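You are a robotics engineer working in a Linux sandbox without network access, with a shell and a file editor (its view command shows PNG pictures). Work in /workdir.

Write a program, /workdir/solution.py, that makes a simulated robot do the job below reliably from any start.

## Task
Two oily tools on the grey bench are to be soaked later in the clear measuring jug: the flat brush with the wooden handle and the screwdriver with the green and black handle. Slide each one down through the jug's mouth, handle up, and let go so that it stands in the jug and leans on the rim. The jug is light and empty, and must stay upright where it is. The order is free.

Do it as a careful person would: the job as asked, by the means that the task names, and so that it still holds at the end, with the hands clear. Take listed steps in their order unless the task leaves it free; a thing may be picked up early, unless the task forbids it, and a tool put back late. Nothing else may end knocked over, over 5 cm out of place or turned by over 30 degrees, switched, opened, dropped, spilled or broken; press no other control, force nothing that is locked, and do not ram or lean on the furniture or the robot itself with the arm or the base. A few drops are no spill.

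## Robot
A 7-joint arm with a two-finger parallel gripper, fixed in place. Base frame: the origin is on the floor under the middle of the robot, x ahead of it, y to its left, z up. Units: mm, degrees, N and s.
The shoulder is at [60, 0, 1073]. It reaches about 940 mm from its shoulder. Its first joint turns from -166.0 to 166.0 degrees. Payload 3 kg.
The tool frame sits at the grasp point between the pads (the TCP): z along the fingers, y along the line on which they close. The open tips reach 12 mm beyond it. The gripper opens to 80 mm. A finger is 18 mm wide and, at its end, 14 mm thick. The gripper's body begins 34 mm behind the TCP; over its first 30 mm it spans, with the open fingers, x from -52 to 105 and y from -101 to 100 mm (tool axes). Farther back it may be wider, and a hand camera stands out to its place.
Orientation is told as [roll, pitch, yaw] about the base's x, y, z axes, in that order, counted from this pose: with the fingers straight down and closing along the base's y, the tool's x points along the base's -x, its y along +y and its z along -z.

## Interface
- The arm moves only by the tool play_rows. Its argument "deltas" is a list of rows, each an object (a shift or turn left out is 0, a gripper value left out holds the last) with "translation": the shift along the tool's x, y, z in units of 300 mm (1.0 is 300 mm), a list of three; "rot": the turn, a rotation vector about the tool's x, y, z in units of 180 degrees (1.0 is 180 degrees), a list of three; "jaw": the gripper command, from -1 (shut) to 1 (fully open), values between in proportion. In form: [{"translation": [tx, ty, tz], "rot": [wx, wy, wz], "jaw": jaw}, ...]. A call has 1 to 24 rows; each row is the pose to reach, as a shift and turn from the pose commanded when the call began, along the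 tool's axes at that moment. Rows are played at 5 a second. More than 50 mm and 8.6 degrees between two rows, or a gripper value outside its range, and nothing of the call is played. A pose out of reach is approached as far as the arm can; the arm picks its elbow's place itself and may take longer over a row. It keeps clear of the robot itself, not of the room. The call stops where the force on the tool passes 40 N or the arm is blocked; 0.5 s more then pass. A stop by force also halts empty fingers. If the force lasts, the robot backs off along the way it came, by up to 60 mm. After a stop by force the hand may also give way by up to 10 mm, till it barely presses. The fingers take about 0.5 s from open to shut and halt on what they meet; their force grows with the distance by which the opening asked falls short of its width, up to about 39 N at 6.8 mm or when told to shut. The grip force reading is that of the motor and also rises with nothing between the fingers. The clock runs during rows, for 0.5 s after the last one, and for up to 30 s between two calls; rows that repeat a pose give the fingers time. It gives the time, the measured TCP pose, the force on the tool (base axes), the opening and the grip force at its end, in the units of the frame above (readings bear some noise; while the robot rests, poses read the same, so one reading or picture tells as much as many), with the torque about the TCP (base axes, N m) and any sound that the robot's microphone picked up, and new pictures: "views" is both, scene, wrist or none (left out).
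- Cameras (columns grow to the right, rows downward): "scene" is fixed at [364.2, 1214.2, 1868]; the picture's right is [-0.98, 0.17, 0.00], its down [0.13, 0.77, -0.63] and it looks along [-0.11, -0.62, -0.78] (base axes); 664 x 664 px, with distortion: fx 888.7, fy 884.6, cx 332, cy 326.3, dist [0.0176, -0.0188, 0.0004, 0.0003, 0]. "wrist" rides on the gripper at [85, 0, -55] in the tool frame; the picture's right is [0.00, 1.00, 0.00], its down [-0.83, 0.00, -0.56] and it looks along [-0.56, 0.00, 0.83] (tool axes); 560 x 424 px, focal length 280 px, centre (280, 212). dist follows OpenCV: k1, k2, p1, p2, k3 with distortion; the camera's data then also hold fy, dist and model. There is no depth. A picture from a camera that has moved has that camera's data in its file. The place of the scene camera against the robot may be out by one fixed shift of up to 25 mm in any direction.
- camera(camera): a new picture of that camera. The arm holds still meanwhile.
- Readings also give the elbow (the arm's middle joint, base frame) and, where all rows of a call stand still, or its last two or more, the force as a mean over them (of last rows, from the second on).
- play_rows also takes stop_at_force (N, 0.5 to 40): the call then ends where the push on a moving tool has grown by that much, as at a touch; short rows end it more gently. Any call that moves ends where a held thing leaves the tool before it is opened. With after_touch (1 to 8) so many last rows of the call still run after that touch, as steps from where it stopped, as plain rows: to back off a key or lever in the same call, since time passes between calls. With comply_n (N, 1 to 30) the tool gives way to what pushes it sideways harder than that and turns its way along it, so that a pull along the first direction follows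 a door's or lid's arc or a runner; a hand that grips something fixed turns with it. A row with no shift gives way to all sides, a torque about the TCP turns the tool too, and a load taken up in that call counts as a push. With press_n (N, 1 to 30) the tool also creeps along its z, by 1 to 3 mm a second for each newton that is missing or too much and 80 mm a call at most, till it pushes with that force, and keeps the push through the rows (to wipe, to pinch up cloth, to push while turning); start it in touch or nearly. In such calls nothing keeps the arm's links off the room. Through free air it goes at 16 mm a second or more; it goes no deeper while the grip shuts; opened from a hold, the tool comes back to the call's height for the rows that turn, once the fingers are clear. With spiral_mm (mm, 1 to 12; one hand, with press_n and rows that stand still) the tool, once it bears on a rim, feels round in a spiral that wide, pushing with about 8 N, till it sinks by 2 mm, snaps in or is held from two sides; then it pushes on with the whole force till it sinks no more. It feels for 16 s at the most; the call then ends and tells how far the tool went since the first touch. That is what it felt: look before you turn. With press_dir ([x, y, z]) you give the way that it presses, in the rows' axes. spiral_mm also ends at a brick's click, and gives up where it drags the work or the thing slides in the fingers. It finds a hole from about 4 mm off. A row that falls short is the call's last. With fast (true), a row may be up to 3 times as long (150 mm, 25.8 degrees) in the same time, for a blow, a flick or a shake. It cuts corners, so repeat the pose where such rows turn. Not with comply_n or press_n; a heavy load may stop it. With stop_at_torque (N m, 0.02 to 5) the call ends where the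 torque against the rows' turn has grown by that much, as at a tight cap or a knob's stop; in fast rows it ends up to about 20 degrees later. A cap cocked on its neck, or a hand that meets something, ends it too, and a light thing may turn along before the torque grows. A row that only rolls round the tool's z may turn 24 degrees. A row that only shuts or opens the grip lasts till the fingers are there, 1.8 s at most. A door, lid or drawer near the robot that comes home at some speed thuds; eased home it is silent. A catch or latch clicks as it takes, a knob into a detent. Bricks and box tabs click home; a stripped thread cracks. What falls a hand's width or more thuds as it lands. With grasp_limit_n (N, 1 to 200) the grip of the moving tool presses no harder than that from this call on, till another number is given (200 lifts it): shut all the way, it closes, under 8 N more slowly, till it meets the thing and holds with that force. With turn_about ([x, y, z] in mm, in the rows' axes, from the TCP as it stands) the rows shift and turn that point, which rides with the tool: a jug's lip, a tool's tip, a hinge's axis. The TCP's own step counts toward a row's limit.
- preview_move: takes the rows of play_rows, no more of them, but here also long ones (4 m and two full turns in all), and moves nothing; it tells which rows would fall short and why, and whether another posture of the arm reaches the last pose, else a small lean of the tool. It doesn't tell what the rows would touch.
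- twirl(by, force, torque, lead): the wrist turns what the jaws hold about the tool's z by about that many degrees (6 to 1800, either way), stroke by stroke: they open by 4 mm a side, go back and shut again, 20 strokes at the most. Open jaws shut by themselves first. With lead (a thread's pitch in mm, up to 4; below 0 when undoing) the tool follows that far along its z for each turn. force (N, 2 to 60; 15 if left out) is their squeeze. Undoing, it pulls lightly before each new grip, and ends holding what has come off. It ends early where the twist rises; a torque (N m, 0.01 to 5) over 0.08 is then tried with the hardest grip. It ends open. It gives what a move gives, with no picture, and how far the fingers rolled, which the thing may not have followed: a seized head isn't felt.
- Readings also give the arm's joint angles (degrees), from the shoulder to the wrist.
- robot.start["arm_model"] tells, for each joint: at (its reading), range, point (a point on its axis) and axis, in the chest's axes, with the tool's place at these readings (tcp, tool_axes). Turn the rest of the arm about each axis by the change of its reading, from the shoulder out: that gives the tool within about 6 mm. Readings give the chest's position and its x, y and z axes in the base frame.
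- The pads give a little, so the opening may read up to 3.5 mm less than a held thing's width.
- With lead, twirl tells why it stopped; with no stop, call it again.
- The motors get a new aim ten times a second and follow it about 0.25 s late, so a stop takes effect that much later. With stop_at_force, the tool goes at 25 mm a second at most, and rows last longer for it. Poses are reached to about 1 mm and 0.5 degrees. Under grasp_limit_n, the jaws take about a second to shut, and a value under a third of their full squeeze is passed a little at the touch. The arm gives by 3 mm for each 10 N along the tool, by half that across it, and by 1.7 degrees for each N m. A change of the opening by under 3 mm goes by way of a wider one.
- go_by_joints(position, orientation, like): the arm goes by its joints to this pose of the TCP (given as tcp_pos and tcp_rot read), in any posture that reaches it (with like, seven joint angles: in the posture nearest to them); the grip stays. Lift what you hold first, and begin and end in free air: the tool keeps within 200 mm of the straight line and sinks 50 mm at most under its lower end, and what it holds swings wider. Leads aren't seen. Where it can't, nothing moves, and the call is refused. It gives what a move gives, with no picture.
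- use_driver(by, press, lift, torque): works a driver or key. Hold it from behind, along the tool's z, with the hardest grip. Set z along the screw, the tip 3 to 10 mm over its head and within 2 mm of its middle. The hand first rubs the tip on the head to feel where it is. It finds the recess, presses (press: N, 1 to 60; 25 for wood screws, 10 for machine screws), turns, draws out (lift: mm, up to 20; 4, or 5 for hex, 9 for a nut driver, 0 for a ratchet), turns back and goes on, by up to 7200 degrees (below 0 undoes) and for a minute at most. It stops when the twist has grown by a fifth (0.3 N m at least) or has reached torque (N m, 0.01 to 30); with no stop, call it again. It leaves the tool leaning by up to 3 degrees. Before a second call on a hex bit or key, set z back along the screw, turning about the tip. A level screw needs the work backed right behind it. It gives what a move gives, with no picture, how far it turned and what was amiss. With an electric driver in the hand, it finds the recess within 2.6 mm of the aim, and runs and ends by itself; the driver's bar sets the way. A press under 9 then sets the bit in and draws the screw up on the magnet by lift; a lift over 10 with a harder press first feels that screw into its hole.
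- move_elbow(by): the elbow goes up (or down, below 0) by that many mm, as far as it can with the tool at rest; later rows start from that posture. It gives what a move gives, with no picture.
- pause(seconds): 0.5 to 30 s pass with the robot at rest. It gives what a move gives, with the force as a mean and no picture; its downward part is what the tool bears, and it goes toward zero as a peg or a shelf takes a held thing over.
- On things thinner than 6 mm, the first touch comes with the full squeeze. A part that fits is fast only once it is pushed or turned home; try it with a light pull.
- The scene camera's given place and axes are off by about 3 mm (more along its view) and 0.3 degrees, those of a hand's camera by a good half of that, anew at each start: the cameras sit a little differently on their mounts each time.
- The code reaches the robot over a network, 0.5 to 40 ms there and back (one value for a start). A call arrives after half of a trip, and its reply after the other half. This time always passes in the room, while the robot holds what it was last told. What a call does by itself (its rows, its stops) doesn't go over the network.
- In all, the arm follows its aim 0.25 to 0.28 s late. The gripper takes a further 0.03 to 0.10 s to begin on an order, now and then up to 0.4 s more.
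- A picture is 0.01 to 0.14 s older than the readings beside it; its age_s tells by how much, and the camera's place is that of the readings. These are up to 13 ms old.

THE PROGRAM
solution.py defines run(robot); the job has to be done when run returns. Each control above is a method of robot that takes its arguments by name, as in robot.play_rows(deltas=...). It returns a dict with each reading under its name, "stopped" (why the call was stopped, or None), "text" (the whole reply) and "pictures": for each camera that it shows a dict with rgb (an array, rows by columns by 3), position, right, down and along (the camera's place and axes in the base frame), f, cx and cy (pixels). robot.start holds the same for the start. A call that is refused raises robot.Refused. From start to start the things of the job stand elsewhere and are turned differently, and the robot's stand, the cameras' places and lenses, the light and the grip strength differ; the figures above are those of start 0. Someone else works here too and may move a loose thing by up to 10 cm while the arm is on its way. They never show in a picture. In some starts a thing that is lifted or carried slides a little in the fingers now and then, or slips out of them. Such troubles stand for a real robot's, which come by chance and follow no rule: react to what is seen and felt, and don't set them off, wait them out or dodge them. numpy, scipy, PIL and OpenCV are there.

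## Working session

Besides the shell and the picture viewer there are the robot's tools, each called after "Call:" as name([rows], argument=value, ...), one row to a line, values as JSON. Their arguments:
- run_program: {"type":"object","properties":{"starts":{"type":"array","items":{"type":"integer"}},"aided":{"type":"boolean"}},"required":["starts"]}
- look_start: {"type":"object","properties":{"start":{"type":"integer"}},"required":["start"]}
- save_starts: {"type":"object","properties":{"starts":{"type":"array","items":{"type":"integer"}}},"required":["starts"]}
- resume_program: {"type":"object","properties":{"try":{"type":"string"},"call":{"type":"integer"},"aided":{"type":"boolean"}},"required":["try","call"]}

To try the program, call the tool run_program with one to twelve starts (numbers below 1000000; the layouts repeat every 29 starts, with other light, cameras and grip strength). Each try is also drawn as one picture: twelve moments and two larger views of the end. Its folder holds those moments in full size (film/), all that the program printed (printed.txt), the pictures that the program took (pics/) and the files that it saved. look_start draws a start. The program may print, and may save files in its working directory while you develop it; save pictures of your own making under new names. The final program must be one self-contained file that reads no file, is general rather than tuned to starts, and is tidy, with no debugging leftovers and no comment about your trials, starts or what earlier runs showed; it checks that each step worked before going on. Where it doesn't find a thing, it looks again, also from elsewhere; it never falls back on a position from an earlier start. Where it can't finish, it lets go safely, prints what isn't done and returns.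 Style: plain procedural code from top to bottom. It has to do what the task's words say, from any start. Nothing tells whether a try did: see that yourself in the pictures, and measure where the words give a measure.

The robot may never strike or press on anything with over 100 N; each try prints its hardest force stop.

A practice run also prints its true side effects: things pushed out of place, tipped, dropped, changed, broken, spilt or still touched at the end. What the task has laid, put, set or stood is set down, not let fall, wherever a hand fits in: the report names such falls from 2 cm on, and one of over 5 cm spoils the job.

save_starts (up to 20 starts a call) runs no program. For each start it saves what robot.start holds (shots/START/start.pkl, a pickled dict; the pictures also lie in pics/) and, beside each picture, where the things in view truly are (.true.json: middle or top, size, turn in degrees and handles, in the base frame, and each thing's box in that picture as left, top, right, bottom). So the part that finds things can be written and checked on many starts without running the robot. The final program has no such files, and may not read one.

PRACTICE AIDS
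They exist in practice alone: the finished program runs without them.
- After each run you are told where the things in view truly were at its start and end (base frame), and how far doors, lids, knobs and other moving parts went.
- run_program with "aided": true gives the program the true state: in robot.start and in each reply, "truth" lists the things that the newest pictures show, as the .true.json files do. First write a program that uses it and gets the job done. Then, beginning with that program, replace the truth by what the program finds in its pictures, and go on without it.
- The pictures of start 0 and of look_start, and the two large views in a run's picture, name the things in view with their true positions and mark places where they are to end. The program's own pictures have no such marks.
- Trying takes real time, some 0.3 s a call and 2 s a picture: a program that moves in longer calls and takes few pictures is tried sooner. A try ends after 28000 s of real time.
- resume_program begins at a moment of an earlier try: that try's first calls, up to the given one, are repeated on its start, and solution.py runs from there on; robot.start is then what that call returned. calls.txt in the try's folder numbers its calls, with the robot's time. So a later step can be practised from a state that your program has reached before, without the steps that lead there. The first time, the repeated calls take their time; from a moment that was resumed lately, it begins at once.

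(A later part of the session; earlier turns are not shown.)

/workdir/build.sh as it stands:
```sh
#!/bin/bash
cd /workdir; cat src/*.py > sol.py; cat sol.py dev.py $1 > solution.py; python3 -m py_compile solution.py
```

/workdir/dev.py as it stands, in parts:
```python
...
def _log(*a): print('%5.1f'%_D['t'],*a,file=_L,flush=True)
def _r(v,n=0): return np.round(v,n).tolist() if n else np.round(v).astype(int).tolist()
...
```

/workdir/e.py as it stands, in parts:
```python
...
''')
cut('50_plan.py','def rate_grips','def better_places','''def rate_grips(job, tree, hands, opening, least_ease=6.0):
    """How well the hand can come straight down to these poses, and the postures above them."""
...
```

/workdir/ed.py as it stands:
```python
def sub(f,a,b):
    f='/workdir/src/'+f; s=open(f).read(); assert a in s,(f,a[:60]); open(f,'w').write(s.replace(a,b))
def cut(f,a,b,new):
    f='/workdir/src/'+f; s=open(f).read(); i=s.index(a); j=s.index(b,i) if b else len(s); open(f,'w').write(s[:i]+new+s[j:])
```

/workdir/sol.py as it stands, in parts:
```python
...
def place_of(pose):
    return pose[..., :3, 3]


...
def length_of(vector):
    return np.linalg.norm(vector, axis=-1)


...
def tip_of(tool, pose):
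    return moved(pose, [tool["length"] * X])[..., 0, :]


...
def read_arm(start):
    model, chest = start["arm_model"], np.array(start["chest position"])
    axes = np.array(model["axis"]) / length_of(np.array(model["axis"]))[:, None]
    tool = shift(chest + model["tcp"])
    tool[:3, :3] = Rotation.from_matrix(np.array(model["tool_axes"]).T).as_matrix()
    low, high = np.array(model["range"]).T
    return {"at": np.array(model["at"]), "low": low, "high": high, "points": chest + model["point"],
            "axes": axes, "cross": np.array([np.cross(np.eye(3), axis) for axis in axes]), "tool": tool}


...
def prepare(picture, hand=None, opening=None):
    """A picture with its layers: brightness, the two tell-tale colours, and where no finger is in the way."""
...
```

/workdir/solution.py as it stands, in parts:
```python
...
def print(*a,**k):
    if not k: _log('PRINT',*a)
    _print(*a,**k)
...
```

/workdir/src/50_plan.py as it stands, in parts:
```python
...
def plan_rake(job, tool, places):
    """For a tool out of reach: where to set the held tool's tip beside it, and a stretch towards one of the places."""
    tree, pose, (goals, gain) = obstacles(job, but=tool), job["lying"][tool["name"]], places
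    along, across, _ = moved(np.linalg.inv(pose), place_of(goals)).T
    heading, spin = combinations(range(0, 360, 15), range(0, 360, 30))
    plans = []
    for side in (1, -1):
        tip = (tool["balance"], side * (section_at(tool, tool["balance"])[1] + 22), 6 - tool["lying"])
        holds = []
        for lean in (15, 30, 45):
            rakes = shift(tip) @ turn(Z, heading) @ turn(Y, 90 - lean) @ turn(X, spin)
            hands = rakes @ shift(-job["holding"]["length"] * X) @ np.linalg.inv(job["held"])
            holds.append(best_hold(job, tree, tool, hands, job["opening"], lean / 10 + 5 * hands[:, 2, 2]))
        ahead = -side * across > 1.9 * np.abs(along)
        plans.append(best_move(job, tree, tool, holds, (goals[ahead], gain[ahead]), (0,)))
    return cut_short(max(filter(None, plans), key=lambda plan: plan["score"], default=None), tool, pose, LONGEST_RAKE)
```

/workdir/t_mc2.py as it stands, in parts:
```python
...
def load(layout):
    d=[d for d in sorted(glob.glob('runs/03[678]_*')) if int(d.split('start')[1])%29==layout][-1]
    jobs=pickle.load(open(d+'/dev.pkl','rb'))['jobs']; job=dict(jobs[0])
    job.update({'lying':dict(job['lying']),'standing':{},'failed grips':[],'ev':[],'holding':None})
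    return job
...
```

```bash
cd /workdir && awk '$1>320' runs/045_start488/dev.txt | cut -c1-150 | head -60
```

```text
329.2  hover v61 0.96 gap 0.7 err mid [-4.5, 1.2, 0.5] dir [0.3, 0.0]
334.8  holding w 30.7
334.8  find_held v62 0.97 gap 3.9 tilt 41.9 [29.0, -0.0, 5.2] err mid [-3.8, 1.7, 0.3] dir [1.6, -2.0]
338.5  find_held v63 0.96 gap 1.1 tilt 42.2 [28.7, -0.0, 5.3] err mid [-3.7, 0.9, -0.6] dir [0.7, -2.9]
338.5  plan 56 ('tip', [-3, 12, 6], 'lean 13 to 105', 'hand tilt 37', 'score 32.9') t0.1
342.0    stop 196 go_by_joints the held thing left the tool; the commanded pose is now the measured one [0.7, 0.0, 1.9]
342.0    posture off [-6, 33, 3, 81, 43, 67, -11] [-2, 40, 0, 76, 37, 57, 26]
342.0 PRINT Trouble: the brush slipped out of the fingers.
350.8 survey [657, 55] v67 t3.7
350.8  jug v67 n4 0.48 [657, 55] -115 err [-0.5, 0.5] 2
350.8  standing screwdriver 0.90 tip [-38, -13, 1] lean 30 to 19 err mid [0.6, 1.0, -6.8] dir [0.9, -5.7] rim -2.4
350.8  standing brush 0.53 tip [159, -119, 30] lean 15 to 159 err mid [-141.0, 16.5, 35.9] dir [51.1, -24.4] rim 100.5
364.1 survey [801, 114] v71 t3.7
364.1  lying brush 0.95 ([893, -165], 106) err mid [-3.5, -0.2, 0.5] dir [0.0, 0.0]
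374.4 survey [859, -50] v75 t3.9
374.4  lying brush 0.94 ([893, -165], 106) err mid [-3.5, 0.1, 0.5] dir [0.2, 0.0]
374.4  free 0.95 flat 0.94 raised [5.1, 1.8] roll -4 err mid [-3.3, 0.0, 1.8] dir [0.3, -1.9]
374.4  grips [32.8, 28.6, 26.9, 25.1, 23.3, 21.1, 19.4] edge 265 foot 253 t1.4
374.4  DRAG ([686, -406], 46, '91.9', 'lift', 110) t1.8
374.4 take brush [196.0, 0.0, 7.0] z [0.26, 0.0, -0.97] U
395.3  hover v76 0.85 gap 28.4 err mid [-2.6, 2.7, 0.5] dir [-12.8, 0.0]
395.3 PRINT Trouble: the brush no longer lies where it lay.
407.9 survey [657, 55] v80 t4.8
407.9  jug v80 n4 0.49 [657, 55] -115 err [-0.5, 0.5] 2
407.9  standing screwdriver 0.89 tip [-37, -13, 2] lean 29 to 19 err mid [-0.2, 0.7, -6.6] dir [0.9, -5.9] rim -1.9
407.9  standing brush 0.31 tip [156, -109, 36] lean 18 to 151 err mid [-149.7, -36.1, -13.5] dir [-10.0, 55.0] rim 85.4
421.8 survey [859, -50] v84 t4.0
421.8  lying brush 0.93 ([893, -165], 106) err mid [-3.8, 0.2, 0.5] dir [0.5, 0.0]
421.8  free 0.94 flat 0.93 raised [6.8, 1.6] roll -6 err mid [-3.4, 0.1, 1.5] dir [0.5, -2.9]
421.8  grips [32.7, 28.6, 26.9, 25.1, 23.3, 21.1, 19.4] edge 285 foot 244 t1.3
421.8  DRAG ([686, -407], 46, '90.7', 'lift', 110) t2.1
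421.8 take brush [196.0, 0.0, 7.0] z [0.26, -0.0, -0.97] D
442.1  hover v85 0.80 gap 3.4 err mid [-5.2, -0.3, 0.5] dir [-1.0, 0.0]
447.6  holding w 49.6
469.8 open; tip [179.9, -302.3, 9.2]
481.5 survey [768, -319] v89 t3.9
481.5  lying brush 0.93 ([687, -405], 47) err mid [-3.8, 0.6, 0.5] dir [-0.3, 0.0]
481.5  free 0.94 flat 0.93 raised [5.9, 1.3] roll -4 err mid [-3.7, 0.8, 1.2] dir [-0.3, -2.6]
481.5  grips [32.7, 28.6, 26.9, 25.1, 23.3, 21.1, 19.4] edge 185 foot 158 t1.5
481.5 take brush [30.0, 0.0, 8.1] z [0.64, -0.0, -0.77] D
493.3  hover v90 0.95 gap 0.4 err mid [-4.0, 0.6, 0.5] dir [-0.4, 0.0]
499.1  holding w 30.6
499.1  find_held v91 0.97 gap 6.5 tilt 42.8 [29.6, -0.0, 5.3] err mid [-3.2, 0.4, -0.0] dir [0.3, -2.7]
501.2    stop 284 play_rows stopped in row 7: the held thing left the tool; the commanded pose is now the measured one [0.1, 1.1, 0.7]
501.2 PRINT Trouble: the brush slipped out of the fingers.
512.3 survey [657, 55] v95 t4.2
512.3  jug v95 n4 0.47 [657, 55] -115 err [-0.5, 0.5] 2
512.3  standing screwdriver 0.90 tip [-37, -13, 2] lean 29 to 19 err mid [0.1, 0.8, -6.8] dir [0.9, -5.9] rim -2.1
524.3 survey [770, -318] v99 t4.0
524.3  lying brush 0.93 ([684, -404], 46) err mid [-4.3, 0.5, 0.5] dir [-0.0, 0.0]
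524.3  free 0.95 flat 0.93 raised [7.1, 0.9] roll -4 err mid [-4.2, 0.5, 0.5] dir [-0.1, -3.6]
524.3  grips [32.7, 28.6, 26.9, 25.1, 23.3, 21.1, 19.4] edge 221 foot 189 t1.5
524.3 take brush [24.0, 0.0, 8.1] z [0.64, -0.0, -0.77] D
536.0  hover v100 0.95 gap 0.5 err mid [-4.4, 0.9, 0.5] dir [0.0, 0.0]
541.6  holding w 30.4
541.6  find_held v101 0.97 gap 3.4 tilt 41.4 [24.3, -0.0, 5.2] err mid [-4.4, 0.5, 1.2] dir [0.3, -1.4]
543.7    stop 313 play_rows stopped in row 7: the held thing left the tool; the commanded pose is now the measured one [0.1, 0.5, 1.3]
543.7 PRINT Trouble: the brush slipped out of the fingers.
554.7 survey [657, 55] v105 t4.1
554.7  jug v105 n4 0.46 [657, 55] -115 err [-0.5, 0.5] 2
```

View /workdir/runs/045_start475/film.png

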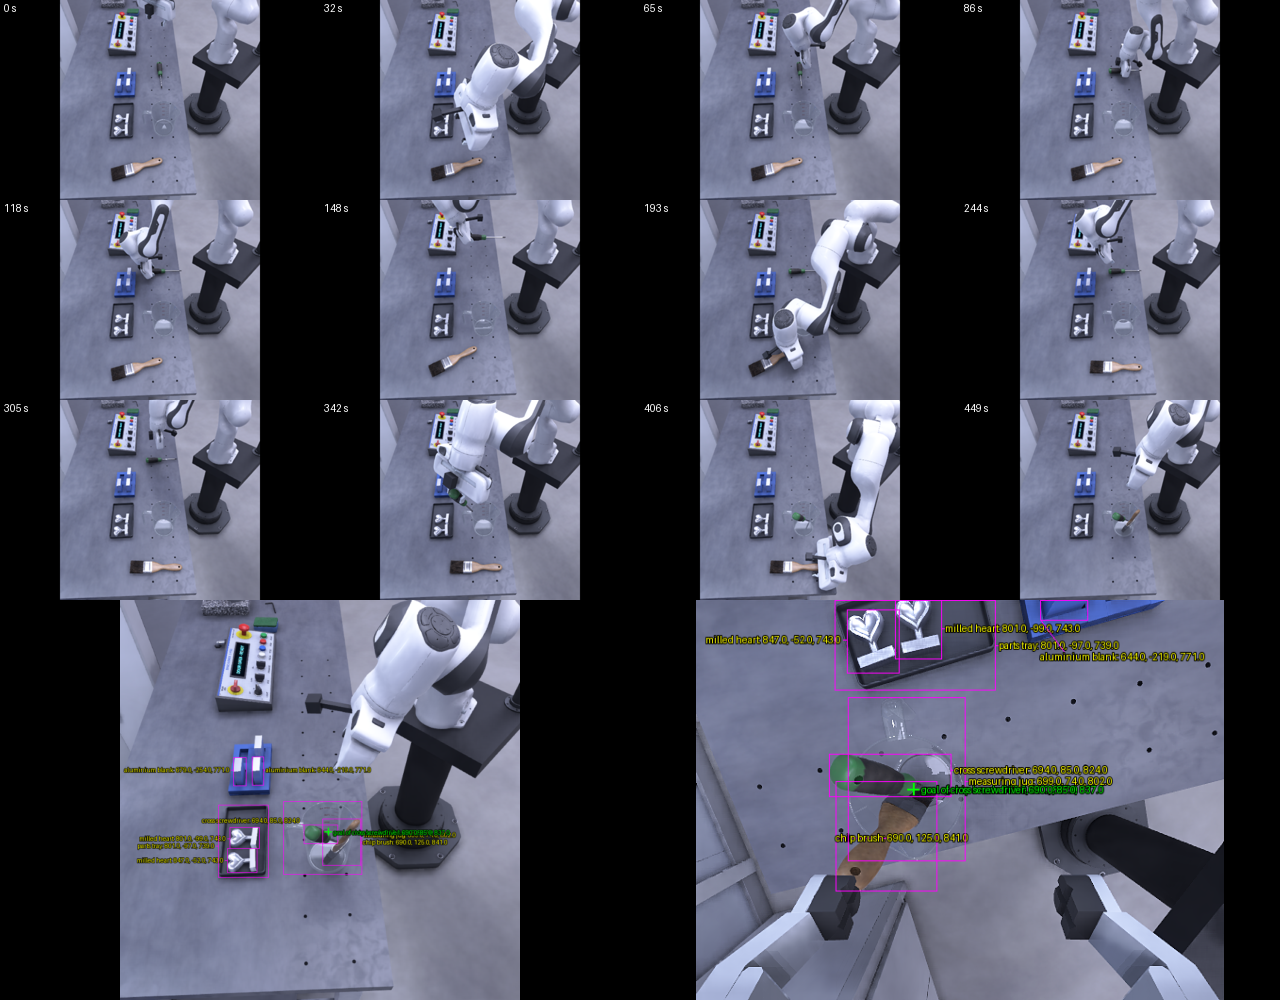

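```bash
cd /workdir && python3 - <<'EOF'
from ed import *
sub('50_plan.py','[1] + 22), 6 - tool["lying"])','[1] + 26), 6 - tool["lying"])')
EOF
cat > x_back.py <<'EOF'

_B={}
_ch=check_hold; _sl0=slide
def check_hold(job):
    g=_ch(job); t=job['holding']; tip=tip_of(t,job['hand']@job['held'])-place_of(job['jug'])
    if length_of(tip[:2])<80: _log('   tip',_r(tip))
    if tip[2]<120 and length_of(tip[:2])<60 and not _B.get(t['name']): _B[t['name']]=1; _log('  FORCED back-out'); return 30
    return g
def slide(job,goal,stride=25.0,touch=None):
    t=job['holding']
    if t and stride==1.0 and touch==2 and _B.get(t['name'])==1:
        _B[t['name']]=2; _log('  FORCED stop short of the floor'); return False
    return _sl0(job,goal,stride,touch)
EOF
./build.sh x_back.py
```

```text
(no output)
```

Call:
run_program(starts=[474,478,481], aided=true)

```text
start 474: the program ran to its end; ended at 305 s after 205 calls; force stops 0; side effects: none; picture: runs/046_start474/film.png
truly, at the start (base frame, mm): chip brush middle [318.0, 322.0, 738.0], turned 105.0 degrees; measuring jug middle [540.0, 98.0, 802.0], turned 96.0 degrees; cross screwdriver middle [818.0, 116.0, 745.0], turned 156.0 degrees
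truly, at the end (base frame, mm): chip brush middle [536.0, 108.0, 836.0], turned -110.0 degrees; measuring jug middle [540.0, 98.0, 802.0], turned 96.0 degrees; cross screwdriver middle [562.0, 84.0, 832.0], turned 178.0 degrees
Both tools stand in the jug.

start 478: the program ran to its end; ended at 430 s after 285 calls; force stops 0; side effects: none; picture: runs/046_start478/film.png
truly, at the start (base frame, mm): chip brush middle [786.0, 228.0, 738.0], turned 130.0 degrees; measuring jug middle [506.0, 66.0, 802.0], turned -128.0 degrees; cross screwdriver middle [239.0, -205.0, 745.0], turned 11.0 degrees
truly, at the end (base frame, mm): chip brush middle [486.0, 107.0, 842.0], turned -44.0 degrees; measuring jug middle [506.0, 66.0, 802.0], turned -128.0 degrees; cross screwdriver middle [518.0, 83.0, 823.0], turned -146.0 degrees; milled heart middle [707.0, -122.0, 743.0], turned -131.0 degrees; milled heart middle [660.0, -169.0, 743.0], turned -138.0 degrees; parts tray middle [660.0, -167.0, 739.0], turned -134.0 degrees
truly, parts that move: light switch turns from 0 (shut) to 60 (open) degrees: 60 at the start, 60 to 60 on the way, 60 at the end; vice switch turns from 0 (shut) to 60 (open) degrees: 0 at the start, 0 to 0 on the way, 0 at the end; main switch turns from 0 (shut) to 90 (open) degrees: 90 at the start, 90 to 90 on the way, 90 at the end; program switch turns from 0 (shut) to 60 (open) degrees: 0 at the start, 0 to 0 on the way, 0 at the end; table button slides from 0 (shut) to 4 (open) mm: -0 at the start, -0 to -0 on the way, -0 at the end; reset button slides from 0 (shut) to 4 (open) mm: -0 at the start, -0 to -0 on the way, -0 at the end
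Trouble: the brush no longer lies where it lay.
Both tools stand in the jug.

start 481: the program ran to its end; ended at 640 s after 429 calls; force stops 0; side effects: none; picture: runs/046_start481/film.png
truly, at the start (base frame, mm): chip brush middle [879.0, 138.0, 738.0], turned 154.0 degrees; measuring jug middle [765.0, -82.0, 802.0], turned 46.0 degrees; cross screwdriver middle [491.0, -150.0, 745.0], turned 23.0 degrees
truly, at the end (base frame, mm): chip brush middle [782.0, -65.0, 840.0], turned -135.0 degrees; measuring jug middle [765.0, -83.0, 802.0], turned 46.0 degrees; cross screwdriver middle [758.0, -95.0, 824.0], turned 135.0 degrees; milled heart middle [867.0, -261.0, 743.0], turned -138.0 degrees; milled heart middle [914.0, -215.0, 743.0], turned -131.0 degrees; parts tray middle [868.0, -260.0, 739.0], turned -134.0 degrees; aluminium blank middle [710.0, -381.0, 771.0], turned -135.0 degrees
truly, parts that move: light switch turns from 0 (shut) to 60 (open) degrees: 60 at the start, 60 to 60 on the way, 60 at the end; vice switch turns from 0 (shut) to 60 (open) degrees: 0 at the start, 0 to 0 on the way, 0 at the end; main switch turns from 0 (shut) to 90 (open) degrees: 90 at the start, 90 to 90 on the way, 90 at the end; program switch turns from 0 (shut) to 60 (open) degrees: 0 at the start, 0 to 0 on the way, 0 at the end; table button slides from 0 (shut) to 4 (open) mm: -0 at the start, -0 to -0 on the way, -0 at the end
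Trouble: the screwdriver no longer lies where it lay.
Trouble: the screwdriver slipped out of the fingers.
Trouble: the brush slipped out of the fingers.
Trouble: the brush slipped out of the fingers.
Both tools stand in the jug.
```

```bash
cd /workdir && for d in runs/046_*; do echo == $d; grep -E "FORCED|   tip|PRINT|JUG MOVED|REFUSED|open;| plan " $d/dev.txt | cut -c1-100 | tr -s ' ' | tr '\n' ';' | cut -c1-2200; echo; done
```

```text
== runs/046_start474
 82.2 open; tip [246.0, 196.3, 5.4];116.9 plan 480 ('tip', [-23, 6, 5], 'lean 23 to -15', 'hand tilt 24', 'score 41.1') t0.5;120.7 tip [75, -21, 215];126.0 tip [38, -10, 162];130.7 tip [11, -3, 87];130.7 FORCED back-out;130.7 tip [11, -3, 87];132.4 tip [11, -2, 89];135.2 tip [41, -11, 161];142.7 plan 480 ('tip', [-24, 0, 5], 'lean 23 to -0', 'hand tilt 21', 'score 42.2') t0.6;145.9 tip [65, 1, 219];151.1 tip [49, 0, 157];155.8 tip [10, -1, 89];160.1 FORCED stop short of the floor;160.1 open; tip [-18.4, -0.5, 15.1];210.3 plan 108 ('tip', [-20, -20, 9], 'lean 24 to 75', 'hand tilt 29', 'score 31.5') t0.1;217.5 tip [-8, 32, 223];222.6 tip [-9, 19, 166];227.2 tip [-7, 9, 89];227.2 FORCED back-out;227.2 tip [-7, 9, 89];229.1 tip [-13, 4, 92];231.9 tip [2, 33, 161];239.3 plan 108 ('tip', [-20, -20, 9], 'lean 24 to 75', 'hand tilt 21', 'score 32.3') t0.1;242.6 tip [-2, 39, 222];247.7 tip [-5, 25, 163];252.3 tip [-15, 3, 93];256.5 FORCED stop short of the floor;256.5 tip [-18, -16, 21];257.9 tip [-18, -14, 20];260.7 tip [-14, 2, 91];263.5 tip [-9, 19, 165];270.7 plan 108 ('tip', [-20, -20, 9], 'lean 24 to 75', 'hand tilt 18', 'score 32.8') t0.1;273.8 tip [-5, 33, 223];278.9 tip [-10, 20, 166];283.6 tip [-10, 6, 90];290.6 open; tip [-19.1, -19.0, 12.8];305.4 PRINT Both tools stand in the jug.;

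== runs/046_start478
 50.2 PRINT Trouble: the brush no longer lies where it lay.;108.3 open; tip [148.3, 215.0, 9.2];164.2 open; tip [-302.0, -232.2, 6.8];201.3 plan 480 ('tip', [-21, -12, 5], 'lean 23 to 30', 'hand tilt 34', 'score 39.0') t0.5;207.4 tip [57, 35, 219];212.5 tip [35, 21, 162];217.1 tip [10, 6, 88];217.1 FORCED back-out;217.1 tip [10, 6, 88];218.7 tip [10, 5, 88];221.4 tip [36, 21, 162];229.2 plan 480 ('tip', [-21, -12, 5], 'lean 23 to 30', 'hand tilt 34', 'score 39.0') t0.5;232.9 tip [56, 33, 219];238.1 tip [37, 20, 161];242.7 tip [9, 6, 88];247.0 FORCED stop short of the floor;247.0 tip [-19, -9, 17];248.3 tip [-17, -10, 16];251.1 tip [10, 6, 89];253.8 tip [36, 21, 161];261.6 plan 480 ('tip', [-21, -12, 5], 'lean 23 to 30', 'hand tilt 34', 'score 39.0') t0.6;265.4 tip [57, 33, 219];270.5 tip [35, 20, 162];275.1 tip [10, 6, 89];282.6 open; tip [-19.9, -12.4, 7.6];333.6 plan 54 ('tip', [-8, 8, 6], 'lean 13 to 135', 'hand tilt 37', 'score 33.5') t0.1;342.0 tip [-29, 29, 221];346.9 tip [-24, 24, 162];351.4 tip [-18, 18, 90];351.4 FORCED back-out;351.4 tip [-18, 18, 90];352.9 tip [-16, 17, 90];355.7 tip [-25, 23, 162];363.2 plan 54 ('tip', [-8, 8, 6], 'lean 13 to 135', 'hand tilt 34', 'score 33.8') t0.1;367.0 tip [-29, 30, 220];371.9 tip [-23, 24, 162];376.3 tip [-17, 16, 90];380.4 FORCED stop short of the floor;380.4 tip [-12, 11, 17];381.8 tip [-11, 10, 18];384.5 tip [-17, 17, 89];387.2 tip [-23, 23, 163];394.8 plan 54 ('tip', [-8, 8, 6], 'lean 13 to 135', 'hand tilt 32', 'score 34.1') t0.1;398.5 tip [-30, 28, 220];403.4 tip [-23, 22, 162];407.8 tip [-17, 17, 90];414.4 open; tip [-9.8, 9.8, 9.9];429.9 PRINT Both tools stand in the jug.;

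== runs/046_start481
 63.4 open; tip [84.7, 150.6, 11.6];105.0 PRINT Trouble: the screwdriver no longer lies where it lay.;159.8 open; tip [-117.9, -61.5, 6.1];193.1 PRINT Trouble: the screwdriver slipped out of the fingers.;238.5 plan 480 ('tip', [-17, 17, 5], 'lean 23 to -45', 'hand tilt 24', 'score 40.7') t0.4;244.4 tip [47, -46, 219];249.5 tip [30, -30, 161];254.2 tip [7, -8, 89];254.2 FORCED back-out;254.2 tip [7, -8, 89];255.8 tip [8, -8, 89];258.6 tip [29, -29, 161];265.5 plan 480 ('tip', [-12, 21, 5], 'lean 23 to -60', 'hand tilt 24', 'score 40.7') t0.4;268.4 tip [33, -57, 219];273.5 tip [21, -36, 161];278.2 tip [6, -8, 89];282.5 FORCED stop short of the floor;282.5 tip [-9, 18, 16];283.8 tip [-9, 17, 17];286.6 tip [5, -10, 88];289.4 tip [21, -35, 162];296.4 plan 480 ('tip', [-17, 17, 5], 'lean 23 to -45', 'hand tilt 24', 'score 40.5') t0.5;299.2 tip [46, -47, 219];304.4 tip [30, -28, 161];309.0 tip [8, -9, 89];316.0 open; tip [-16.7, 16.1, 9.5];365.0 PRINT Trouble: the brush slipped out of the fingers.;407.3 plan 40 ('tip', [17, 8, 7], 'lean 12 to 75', 'hand tilt 40', 'score 30.7') t0.1;414.7 tip [44, 56, 219];414.7 plan 40 ('tip', [17, 8, 7], 'lean 12 to 75', 'hand tilt 29', 'score 31.7') t0.1;416.9 tip [23, 30, 222];421.9 tip [21, 24, 164];426.3 tip [23, 20, 88];426.3 FORCED back-out;426.3 tip [23, 20, 88];427.9 tip [20, 18, 90];430.7 tip [21, 24, 164];439.1 plan 40 ('tip', [17, 8, 7], 'lean 12 to 75', 'hand tilt 22', 'score 32.3') t0.1;443.6 tip [23, 30, 222];448.6 tip [20, 25, 163];452.9 tip [21, 18, 90];457.0 FORCED stop short of the floor;457.0 tip [18, 9, 18];458.4 tip [17, 11, 19];461.1 tip [19, 18, 91];463.9 tip [21, 24, 163];472.1 plan 40 ('tip', [17, 8, 7], 'lean 12 to 75', 'hand tilt 19', 'score 32.4') t0.1;474.9 tip [22, 30, 221];479.8 tip [20, 25,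 164];484.2 tip [20, 17, 90];489.5 tip [17, 10, 17];490.8 tip [20, 13, 14];493.5 tip [19, 18, 90];496.3 tip [21, 25, 164];504.3 plan 40 ('tip', [17, 8, 7], 'lean 12 to 75', 'hand tilt 9', 'score 32.9') t0.1;507.2 PRINT Trouble: the brush slipped out of the fingers.;564.7 open; tip [120.2, 166.0, 10.0];599.1 plan 56 ('tip', [8, 8, 6], 'lean 13 to 45', 'hand tilt 37', 'score 33.0') t0.1;606.0 tip [41, 42, 215];606.0 pla
```

```bash
cd /workdir && ./build.sh && cp sol.py solution.py && cp sol.py sol_v047.py && rm -rf src_bak_047 && cp -r src src_bak_047 && wc -l solution.py && awk 'length>120' solution.py | wc -l && python3 - <<'EOF'
import ast,re
s=open('solution.py').read(); t=ast.parse(s)
names=[n.name for n in t.body if isinstance(n,(ast.FunctionDef,ast.ClassDef))]
for n in t.body:
    if isinstance(n,ast.Assign):
        names+=[x.id for x in ast.walk(n.targets[0]) if isinstance(x,ast.Name)]
print('unused',[n for n in names if len(re.findall(r'\b'+n+r'\b',s))<2])
print(re.findall(r'open\(|truth|pickle',s))
EOF
diff sol_v039.py solution.py | grep -c '^[<>]'
```

```text
1446 solution.py
0
unused ['run']
[]
123
```

Call:
run_program(starts=[493,494,495,496,497,498,499,500,501,502,503,504])

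```text
start 493: the program ran to its end; ended at 343 s after 209 calls; force stops 0; side effects: none; picture: runs/047_start493/film.png
truly, at the start (base frame, mm): chip brush middle [359.0, 695.0, 738.0], turned 150.0 degrees; measuring jug middle [356.0, 484.0, 802.0], turned 40.0 degrees; cross screwdriver middle [364.0, 178.0, 745.0], turned 22.0 degrees
truly, at the end (base frame, mm): chip brush middle [305.0, 484.0, 842.0], turned -14.0 degrees; measuring jug middle [356.0, 484.0, 802.0], turned 40.0 degrees; cross screwdriver middle [344.0, 479.0, 824.0], turned -106.0 degrees; milled heart middle [536.0, 415.0, 743.0], turned -86.0 degrees; milled heart middle [536.0, 349.0, 743.0], turned -93.0 degrees; parts tray middle [535.0, 351.0, 739.0], turned -89.0 degrees; aluminium blank middle [510.0, 153.0, 771.0], turned -90.0 degrees
truly, parts that move: light switch turns from 0 (shut) to 60 (open) degrees: 60 at the start, 60 to 60 on the way, 60 at the end; main switch turns from 0 (shut) to 90 (open) degrees: 90 at the start, 90 to 90 on the way, 90 at the end; vice switch turns from 0 (shut) to 60 (open) degrees: 0 at the start, 0 to 0 on the way, 0 at the end
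Trouble: the brush no longer lies where it lay.
Trouble: the screwdriver slipped out of the fingers.
Both tools stand in the jug.

start 494: the program ran to its end; ended at 281 s after 166 calls; force stops 0; side effects: none; picture: runs/047_start494/film.png
truly, at the start (base frame, mm): chip brush middle [539.0, 714.0, 738.0], turned -8.0 degrees; measuring jug middle [408.0, 329.0, 802.0], turned -74.0 degrees; cross screwdriver middle [387.0, 96.0, 745.0], turned 66.0 degrees
truly, at the end (base frame, mm): chip brush middle [445.0, 332.0, 842.0], turned 166.0 degrees; measuring jug middle [408.0, 329.0, 802.0], turned -74.0 degrees; cross screwdriver middle [400.0, 349.0, 824.0], turned -103.0 degrees; aluminium blank middle [557.0, 282.0, 771.0], turned -90.0 degrees; aluminium blank middle [557.0, 197.0, 771.0], turned -90.0 degrees; aluminium blank middle [607.0, 282.0, 771.0], turned -90.0 degrees; blank rack middle [582.0, 240.0, 741.0], turned -90.0 degrees; milled heart middle [583.0, 478.0, 743.0], turned -93.0 degrees; parts tray middle [582.0, 480.0, 739.0], turned -89.0 degrees; milled heart middle [583.0, 544.0, 743.0], turned -86.0 degrees
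truly, parts that move: light switch turns from 0 (shut) to 60 (open) degrees: 60 at the start, 60 to 60 on the way, 60 at the end; main switch turns from 0 (shut) to 90 (open) degrees: 90 at the start, 90 to 90 on the way, 90 at the end; vice switch turns from 0 (shut) to 60 (open) degrees: 0 at the start, 0 to 0 on the way, 0 at the end; program switch turns from 0 (shut) to 60 (open) degrees: 0 at the start, 0 to 0 on the way, 0 at the end; table button slides from 0 (shut) to 4 (open) mm: -0 at the start, -0 to -0 on the way, -0 at the end; reset button slides from 0 (shut) to 4 (open) mm: -0 at the start, -0 to -0 on the way, -0 at the end; stop button slides from 0 (shut) to 4 (open) mm: -0 at the start, -0 to -0 on the way, -0 at the end
Both tools stand in the jug.

start 495: the program ran to its end; ended at 290 s after 175 calls; force stops 0; side effects: none; picture: runs/047_start495/film.png
truly, at the start (base frame, mm): chip brush middle [481.0, 710.0, 738.0], turned -126.0 degrees; measuring jug middle [301.0, 438.0, 802.0], turned 41.0 degrees; cross screwdriver middle [429.0, -35.0, 745.0], turned -76.0 degrees; main switch middle [602.0, -58.0, 795.0], turned to 90.0 degrees (shut 0.0, open 90.0); light switch middle [528.0, -55.0, 782.0], turned to 60.0 degrees (shut 0.0, open 60.0); aluminium blank middle [553.0, 97.0, 771.0], turned -90.0 degrees; vice switch middle [528.0, -125.0, 782.0], turned to 0.0 degrees (shut 0.0, open 60.0); aluminium blank middle [553.0, 182.0, 771.0], turned -90.0 degrees; aluminium blank middle [603.0, 182.0, 771.0], turned -90.0 degrees; program switch middle [528.0, -200.0, 782.0], turned to 0.0 degrees (shut 0.0, open 60.0); blank rack middle [578.0, 140.0, 741.0], turned -90.0 degrees
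truly, at the end (base frame, mm): chip brush middle [256.0, 447.0, 840.0], turned -30.0 degrees; measuring jug middle [301.0, 438.0, 802.0], turned 41.0 degrees; cross screwdriver middle [290.0, 432.0, 824.0], turned -120.0 degrees; milled heart middle [579.0, 378.0, 743.0], turned -93.0 degrees; milled heart middle [579.0, 444.0, 743.0], turned -86.0 degrees; parts tray middle [578.0, 380.0, 739.0], turned -89.0 degrees
truly, parts that move: main switch turns from 0 (shut) to 90 (open) degrees: 90 at the start, 90 to 90 on the way, 90 at the end; light switch turns from 0 (shut) to 60 (open) degrees: 60 at the start, 60 to 60 on the way, 60 at the end; vice switch turns from 0 (shut) to 60 (open) degrees: 0 at the start, 0 to 0 on the way, 0 at the end; program switch turns from 0 (shut) to 60 (open) degrees: 0 at the start, 0 to 0 on the way, 0 at the end; table button slides from 0 (shut) to 4 (open) mm: -0 at the start, -0 to -0 on the way, -0 at the end; reset button slides from 0 (shut) to 4 (open) mm: -0 at the start, -0 to -0 on the way, -0 at the end; stop button slides from 0 (shut) to 4 (open) mm: -0 at the start, -0 to -0 on the way, -0 at the end; emergency stop slides from 0 (shut) to 8 (open) mm: 0 at the start, 0 to 0 on the way, 0 at the end
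Both tools stand in the jug.

start 496: the program ran to its end; ended at 359 s after 217 calls; force stops 0; side effects: none; picture: runs/047_start496/film.png
truly, at the start (base frame, mm): chip brush middle [928.0, 140.0, 738.0], turned 91.0 degrees; measuring jug middle [550.0, -21.0, 802.0], turned -82.0 degrees; cross screwdriver middle [380.0, -166.0, 745.0], turned 176.0 degrees; aluminium blank middle [469.0, -323.0, 771.0], turned -135.0 degrees; aluminium blank middle [529.0, -263.0, 771.0], turned -135.0 degrees; light switch middle [405.0, -412.0, 782.0], turned to 60.0 degrees (shut 0.0, open 60.0); aluminium blank middle [564.0, -299.0, 771.0], turned -135.0 degrees; blank rack middle [516.0, -311.0, 741.0], turned -135.0 degrees; main switch middle [456.0, -467.0, 795.0], turned to 90.0 degrees (shut 0.0, open 90.0); vice switch middle [356.0, -462.0, 782.0], turned to 0.0 degrees (shut 0.0, open 60.0)
truly, at the end (base frame, mm): chip brush middle [529.0, 31.0, 841.0], turned -58.0 degrees; measuring jug middle [550.0, -21.0, 802.0], turned -82.0 degrees; cross screwdriver middle [558.0, -3.0, 820.0], turned -147.0 degrees; milled heart middle [685.0, -143.0, 743.0], turned -138.0 degrees; aluminium blank middle [529.0, -263.0, 771.0], turned -135.0 degrees; parts tray middle [686.0, -141.0, 739.0], turned -134.0 degrees; milled heart middle [732.0, -96.0, 743.0], turned -131.0 degrees; aluminium blank middle [564.0, -299.0, 771.0], turned -135.0 degrees; aluminium blank middle [469.0, -323.0, 771.0], turned -135.0 degrees; blank rack middle [516.0, -311.0, 741.0], turned -135.0 degrees
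truly, parts that move: light switch turns from 0 (shut) to 60 (open) degrees: 60 at the start, 60 to 60 on the way, 60 at the end; main switch turns from 0 (shut) to 90 (open) degrees: 90 at the start, 90 to 90 on the way, 90 at the end; vice switch turns from 0 (shut) to 60 (open) degrees: 0 at the start, 0 to 0 on the way, 0 at the end; program switch turns from 0 (shut) to 60 (open) degrees: 0 at the start, 0 to 0 on the way, 0 at the end; reset button slides from 0 (shut) to 4 (open) mm: -0 at the start, -0 to -0 on the way, -0 at the end; stop button slides from 0 (shut) to 4 (open) mm: -0 at the start, -0 to -0 on the way, -0 at the end; table button slides from 0 (shut) to 4 (open) mm: -0 at the start, -0 to -0 on the way, -0 at the end
Trouble: the screwdriver no longer lies where it lay.
Both tools stand in the jug.

start 497: the program ran to its end; ended at 486 s after 314 calls; force stops 0; side effects: none; picture: runs/047_start497/film.png
truly, at the start (base frame, mm): chip brush middle [514.0, 362.0, 738.0], turned 70.0 degrees; measuring jug middle [584.0, 126.0, 802.0], turned 171.0 degrees; cross screwdriver middle [909.0, -45.0, 745.0], turned -161.0 degrees
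truly, at the end (base frame, mm): chip brush middle [570.0, 104.0, 838.0], turned 16.0 degrees; measuring jug middle [583.0, 126.0, 802.0], turned 171.0 degrees; cross screwdriver middle [602.0, 122.0, 824.0], turned 122.0 degrees; milled heart middle [756.0, 345.0, 743.0], turned 4.0 degrees
Trouble: the brush is not held by its handle's end.
Trouble: the brush is not held by its handle's end.
Trouble: the brush is not held by its handle's end.
Trouble: the brush is not held by its handle's end.
Both tools stand in the jug.

start 498: the program ran to its end; ended at 290 s after 165 calls; force stops 0; side effects: none; picture: runs/047_start498/film.png
truly, at the start (base frame, mm): chip brush middle [489.0, 686.0, 738.0], turned -142.0 degrees; measuring jug middle [332.0, 352.0, 802.0], turned -92.0 degrees; cross screwdriver middle [504.0, -45.0, 745.0], turned -176.0 degrees
truly, at the end (base frame, mm): chip brush middle [297.0, 350.0, 841.0], turned 30.0 degrees; measuring jug middle [332.0, 352.0, 802.0], turned -92.0 degrees; cross screwdriver middle [333.0, 373.0, 824.0], turned -58.0 degrees
truly, parts that move: main switch turns from 0 (shut) to 90 (open) degrees: 90 at the start, 90 to 90 on the way, 90 at the end; light switch turns from 0 (shut) to 60 (open) degrees: 60 at the start, 60 to 60 on the way, 60 at the end; vice switch turns from 0 (shut) to 60 (open) degrees: 0 at the start, 0 to 0 on the way, 0 at the end; program switch turns from 0 (shut) to 60 (open) degrees: 0 at the start, 0 to 0 on the way, 0 at the end; table button slides from 0 (shut) to 4 (open) mm: -0 at the start, -0 to -0 on the way, -0 at the end; reset button slides from 0 (shut) to 4 (open) mm: -0 at the start, -0 to -0 on the way, -0 at the end;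 stop button slides from 0 (shut) to 4 (open) mm: -0 at the start, -0 to -0 on the way, -0 at the end; emergency stop slides from 0 (shut) to 8 (open) mm: 0 at the start, 0 to 0 on the way, 0 at the end
Both tools stand in the jug.

start 499: the program ran to its end; ended at 359 s after 228 calls; force stops 0; side effects: none; picture: runs/047_start499/film.png
truly, at the start (base frame, mm): chip brush middle [643.0, 632.0, 738.0], turned 14.0 degrees; measuring jug middle [484.0, 438.0, 802.0], turned -16.0 degrees; cross screwdriver middle [349.0, -123.0, 745.0], turned 99.0 degrees
truly, at the end (base frame, mm): chip brush middle [434.0, 464.0, 841.0], turned -30.0 degrees; measuring jug middle [484.0, 438.0, 802.0], turned -16.0 degrees; cross screwdriver middle [473.0, 445.0, 824.0], turned -122.0 degrees; milled heart middle [636.0, 307.0, 743.0], turned -86.0 degrees; milled heart middle [636.0, 241.0, 743.0], turned -93.0 degrees; parts tray middle [635.0, 243.0, 739.0], turned -89.0 degrees
truly, parts that move: vice switch turns from 0 (shut) to 60 (open) degrees: 0 at the start, 0 to 0 on the way, 0 at the end; light switch turns from 0 (shut) to 60 (open) degrees: 60 at the start, 60 to 60 on the way, 60 at the end; main switch turns from 0 (shut) to 90 (open) degrees: 90 at the start, 90 to 90 on the way, 90 at the end; table button slides from 0 (shut) to 4 (open) mm: -0 at the start, -0 to -0 on the way, -0 at the end; reset button slides from 0 (shut) to 4 (open) mm: -0 at the start, -0 to -0 on the way, -0 at the end; program switch turns from 0 (shut) to 60 (open) degrees: 0 at the start, 0 to 0 on the way, 0 at the end; start button slides from 0 (shut) to 4 (open) mm: -0 at the start, -0 to -0 on the way, -0 at the end; stop button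 slides from 0 (shut) to 4 (open) mm: -0 at the start, -0 to -0 on the way, -0 at the end
Trouble: the screwdriver slipped out of the fingers.
Both tools stand in the jug.

start 500: the program ran to its end; ended at 427 s after 262 calls; force stops 0; side effects: none; picture: runs/047_start500/film.png
truly, at the start (base frame, mm): chip brush middle [885.0, 194.0, 738.0], turned -125.0 degrees; measuring jug middle [712.0, 52.0, 802.0], turned 120.0 degrees; cross screwdriver middle [468.0, -107.0, 745.0], turned -30.0 degrees
truly, at the end (base frame, mm): chip brush middle [712.0, 78.0, 841.0], turned -76.0 degrees; measuring jug middle [712.0, 51.0, 802.0], turned 120.0 degrees; cross screwdriver middle [722.0, 40.0, 824.0], turned -166.0 degrees; milled heart middle [769.0, -140.0, 743.0], turned -131.0 degrees; milled heart middle [722.0, -187.0, 743.0], turned -138.0 degrees; parts tray middle [723.0, -185.0, 739.0], turned -134.0 degrees
truly, parts that move: light switch turns from 0 (shut) to 60 (open) degrees: 60 at the start, 60 to 60 on the way, 60 at the end; main switch turns from 0 (shut) to 90 (open) degrees: 90 at the start, 90 to 90 on the way, 90 at the end; vice switch turns from 0 (shut) to 60 (open) degrees: 0 at the start, 0 to 0 on the way, 0 at the end
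Trouble: the brush no longer lies where it lay.
Trouble: the brush slipped out of the fingers.
Both tools stand in the jug.

start 501: the program ran to its end; ended at 275 s after 168 calls; force stops 0; side effects: none; picture: runs/047_start501/film.png
truly, at the start (base frame, mm): chip brush middle [366.0, 586.0, 738.0], turned -113.0 degrees; measuring jug middle [613.0, 683.0, 802.0], turned 20.0 degrees; cross screwdriver middle [414.0, 28.0, 745.0], turned -12.0 degrees
truly, at the end (base frame, mm): chip brush middle [554.0, 665.0, 840.0], turned 14.0 degrees; measuring jug middle [613.0, 683.0, 802.0], turned 20.0 degrees; cross screwdriver middle [597.0, 672.0, 824.0], turned 121.0 degrees; milled heart middle [724.0, 444.0, 743.0], turned -86.0 degrees; milled heart middle [724.0, 378.0, 743.0], turned -93.0 degrees; parts tray middle [723.0, 380.0, 739.0], turned -89.0 degrees; aluminium blank middle [698.0, 182.0, 771.0], turned -90.0 degrees
truly, parts that move: light switch turns from 0 (shut) to 60 (open) degrees: 60 at the start, 60 to 60 on the way, 60 at the end; vice switch turns from 0 (shut) to 60 (open) degrees: 0 at the start, 0 to 0 on the way, 0 at the end; main switch turns from 0 (shut) to 90 (open) degrees: 90 at the start, 90 to 90 on the way, 90 at the end; program switch turns from 0 (shut) to 60 (open) degrees: 0 at the start, 0 to 0 on the way, 0 at the end; table button slides from 0 (shut) to 4 (open) mm: -0 at the start, -0 to -0 on the way, -0 at the end; reset button slides from 0 (shut) to 4 (open) mm: -0 at the start, -0 to -0 on the way, -0 at the end; stop button slides from 0 (shut) to 4 (open) mm: -0 at the start, -0 to -0 on the way, -0 at the end
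Both tools stand in the jug.

start 502: the program ran to its end; ended at 521 s after 314 calls; force stops 0; side effects: none; picture: runs/047_start502/film.png
truly, at the start (base frame, mm): chip brush middle [665.0, 493.0, 738.0], turned 12.0 degrees; measuring jug middle [326.0, 367.0, 802.0], turned 151.0 degrees; cross screwdriver middle [523.0, 34.0, 745.0], turned 88.0 degrees
truly, at the end (base frame, mm): chip brush middle [329.0, 397.0, 840.0], turned -74.0 degrees; measuring jug middle [326.0, 367.0, 802.0], turned 151.0 degrees; cross screwdriver middle [343.0, 359.0, 824.0], turned -164.0 degrees; milled heart middle [628.0, 344.0, 743.0], turned -86.0 degrees; milled heart middle [628.0, 278.0, 743.0], turned -93.0 degrees; parts tray middle [627.0, 280.0, 739.0], turned -89.0 degrees
truly, parts that move: main switch turns from 0 (shut) to 90 (open) degrees: 90 at the start, 90 to 90 on the way, 90 at the end; light switch turns from 0 (shut) to 60 (open) degrees: 60 at the start, 60 to 60 on the way, 60 at the end; vice switch turns from 0 (shut) to 60 (open) degrees: 0 at the start, 0 to 0 on the way, 0 at the end; program switch turns from 0 (shut) to 60 (open) degrees: 0 at the start, 0 to 0 on the way, 0 at the end; table button slides from 0 (shut) to 4 (open) mm: -0 at the start, -0 to -0 on the way, -0 at the end; reset button slides from 0 (shut) to 4 (open) mm: -0 at the start, -0 to -0 on the way, -0 at the end
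Trouble: the screwdriver slipped out of the fingers.
Trouble: the screwdriver slipped out of the fingers.
Trouble: the brush slipped out of the fingers.
Trouble: the brush slipped out of the fingers.
Both tools stand in the jug.

start 503: the program ran to its end; ended at 269 s after 162 calls; force stops 0; side effects: none; picture: runs/047_start503/film.png
truly, at the start (base frame, mm): chip brush middle [318.0, 322.0, 738.0], turned 105.0 degrees; measuring jug middle [540.0, 98.0, 802.0], turned 96.0 degrees; cross screwdriver middle [818.0, 116.0, 745.0], turned 156.0 degrees
truly, at the end (base frame, mm): chip brush middle [569.0, 111.0, 840.0], turned -136.0 degrees; measuring jug middle [540.0, 98.0, 802.0], turned 96.0 degrees; cross screwdriver middle [546.0, 81.0, 824.0], turned 133.0 degrees
Trouble: the screwdriver no longer lies where it lay.
Both tools stand in the jug.

start 504: the program ran to its end; ended at 277 s after 163 calls; force stops 0; side effects: none; picture: runs/047_start504/film.png
truly, at the start (base frame, mm): chip brush middle [915.0, 133.0, 738.0], turned -30.0 degrees; measuring jug middle [699.0, 74.0, 802.0], turned -51.0 degrees; cross screwdriver middle [441.0, -169.0, 745.0], turned 48.0 degrees; aluminium blank middle [584.0, -279.0, 771.0], turned -135.0 degrees; aluminium blank middle [644.0, -219.0, 771.0], turned -135.0 degrees
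truly, at the end (base frame, mm): chip brush middle [687.0, 126.0, 841.0], turned -88.0 degrees; measuring jug middle [699.0, 74.0, 802.0], turned -51.0 degrees; cross screwdriver middle [693.0, 86.0, 824.0], turned 177.0 degrees; milled heart middle [801.0, -99.0, 743.0], turned -138.0 degrees; milled heart middle [847.0, -52.0, 743.0], turned -131.0 degrees; parts tray middle [801.0, -97.0, 739.0], turned -134.0 degrees; aluminium blank middle [644.0, -219.0, 771.0], turned -135.0 degrees; aluminium blank middle [679.0, -254.0, 771.0], turned -135.0 degrees
truly, parts that move: light switch turns from 0 (shut) to 60 (open) degrees: 60 at the start, 60 to 60 on the way, 60 at the end; main switch turns from 0 (shut) to 90 (open) degrees: 90 at the start, 90 to 90 on the way, 90 at the end; vice switch turns from 0 (shut) to 60 (open) degrees: 0 at the start, 0 to 0 on the way, 0 at the end
Both tools stand in the jug.
```

```bash
cd /workdir && cat > t_held497.py <<'EOF'
import cv2,json,glob,sys
from sol import *
d=sys.argv[1]+'/pics/'
def pic(f):
    j=json.load(open(f[:-3]+'json')); j={k:(np.array(v) if isinstance(v,list) else v) for k,v in j.items()}
    j['rgb']=cv2.imread(f)[...,::-1].copy(); return j
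ims=[]
for f in sorted(glob.glob(d+'*_wrist.png')):
    p=pic(f)
    if p['position'][2]>860: continue
    v=prepare(p)
    if v['wood'].sum()<300 and v['green'].sum()>300: continue
    im=p['rgb'][...,::-1].copy(); cv2.putText(im,f[-13:-10]+' z%.0f'%p['position'][2],(5,25),0,0.9,(0,255,255),2)
    m=cv2.cvtColor((np.minimum(3*v['wood'],1)*255).astype(np.uint8),cv2.COLOR_GRAY2BGR)
    ims.append(cv2.resize(np.vstack([im,m]),None,fx=.55,fy=.55,interpolation=cv2.INTER_AREA))
print(len(ims)); ims=ims[:10]
while len(ims)%5: ims.append(0*ims[0])
cv2.imwrite('v497.png',np.vstack([np.hstack(ims[i:i+5]) for i in range(0,len(ims),5)]))
EOF
python3 t_held497.py runs/047_start497
```

```text
6
```

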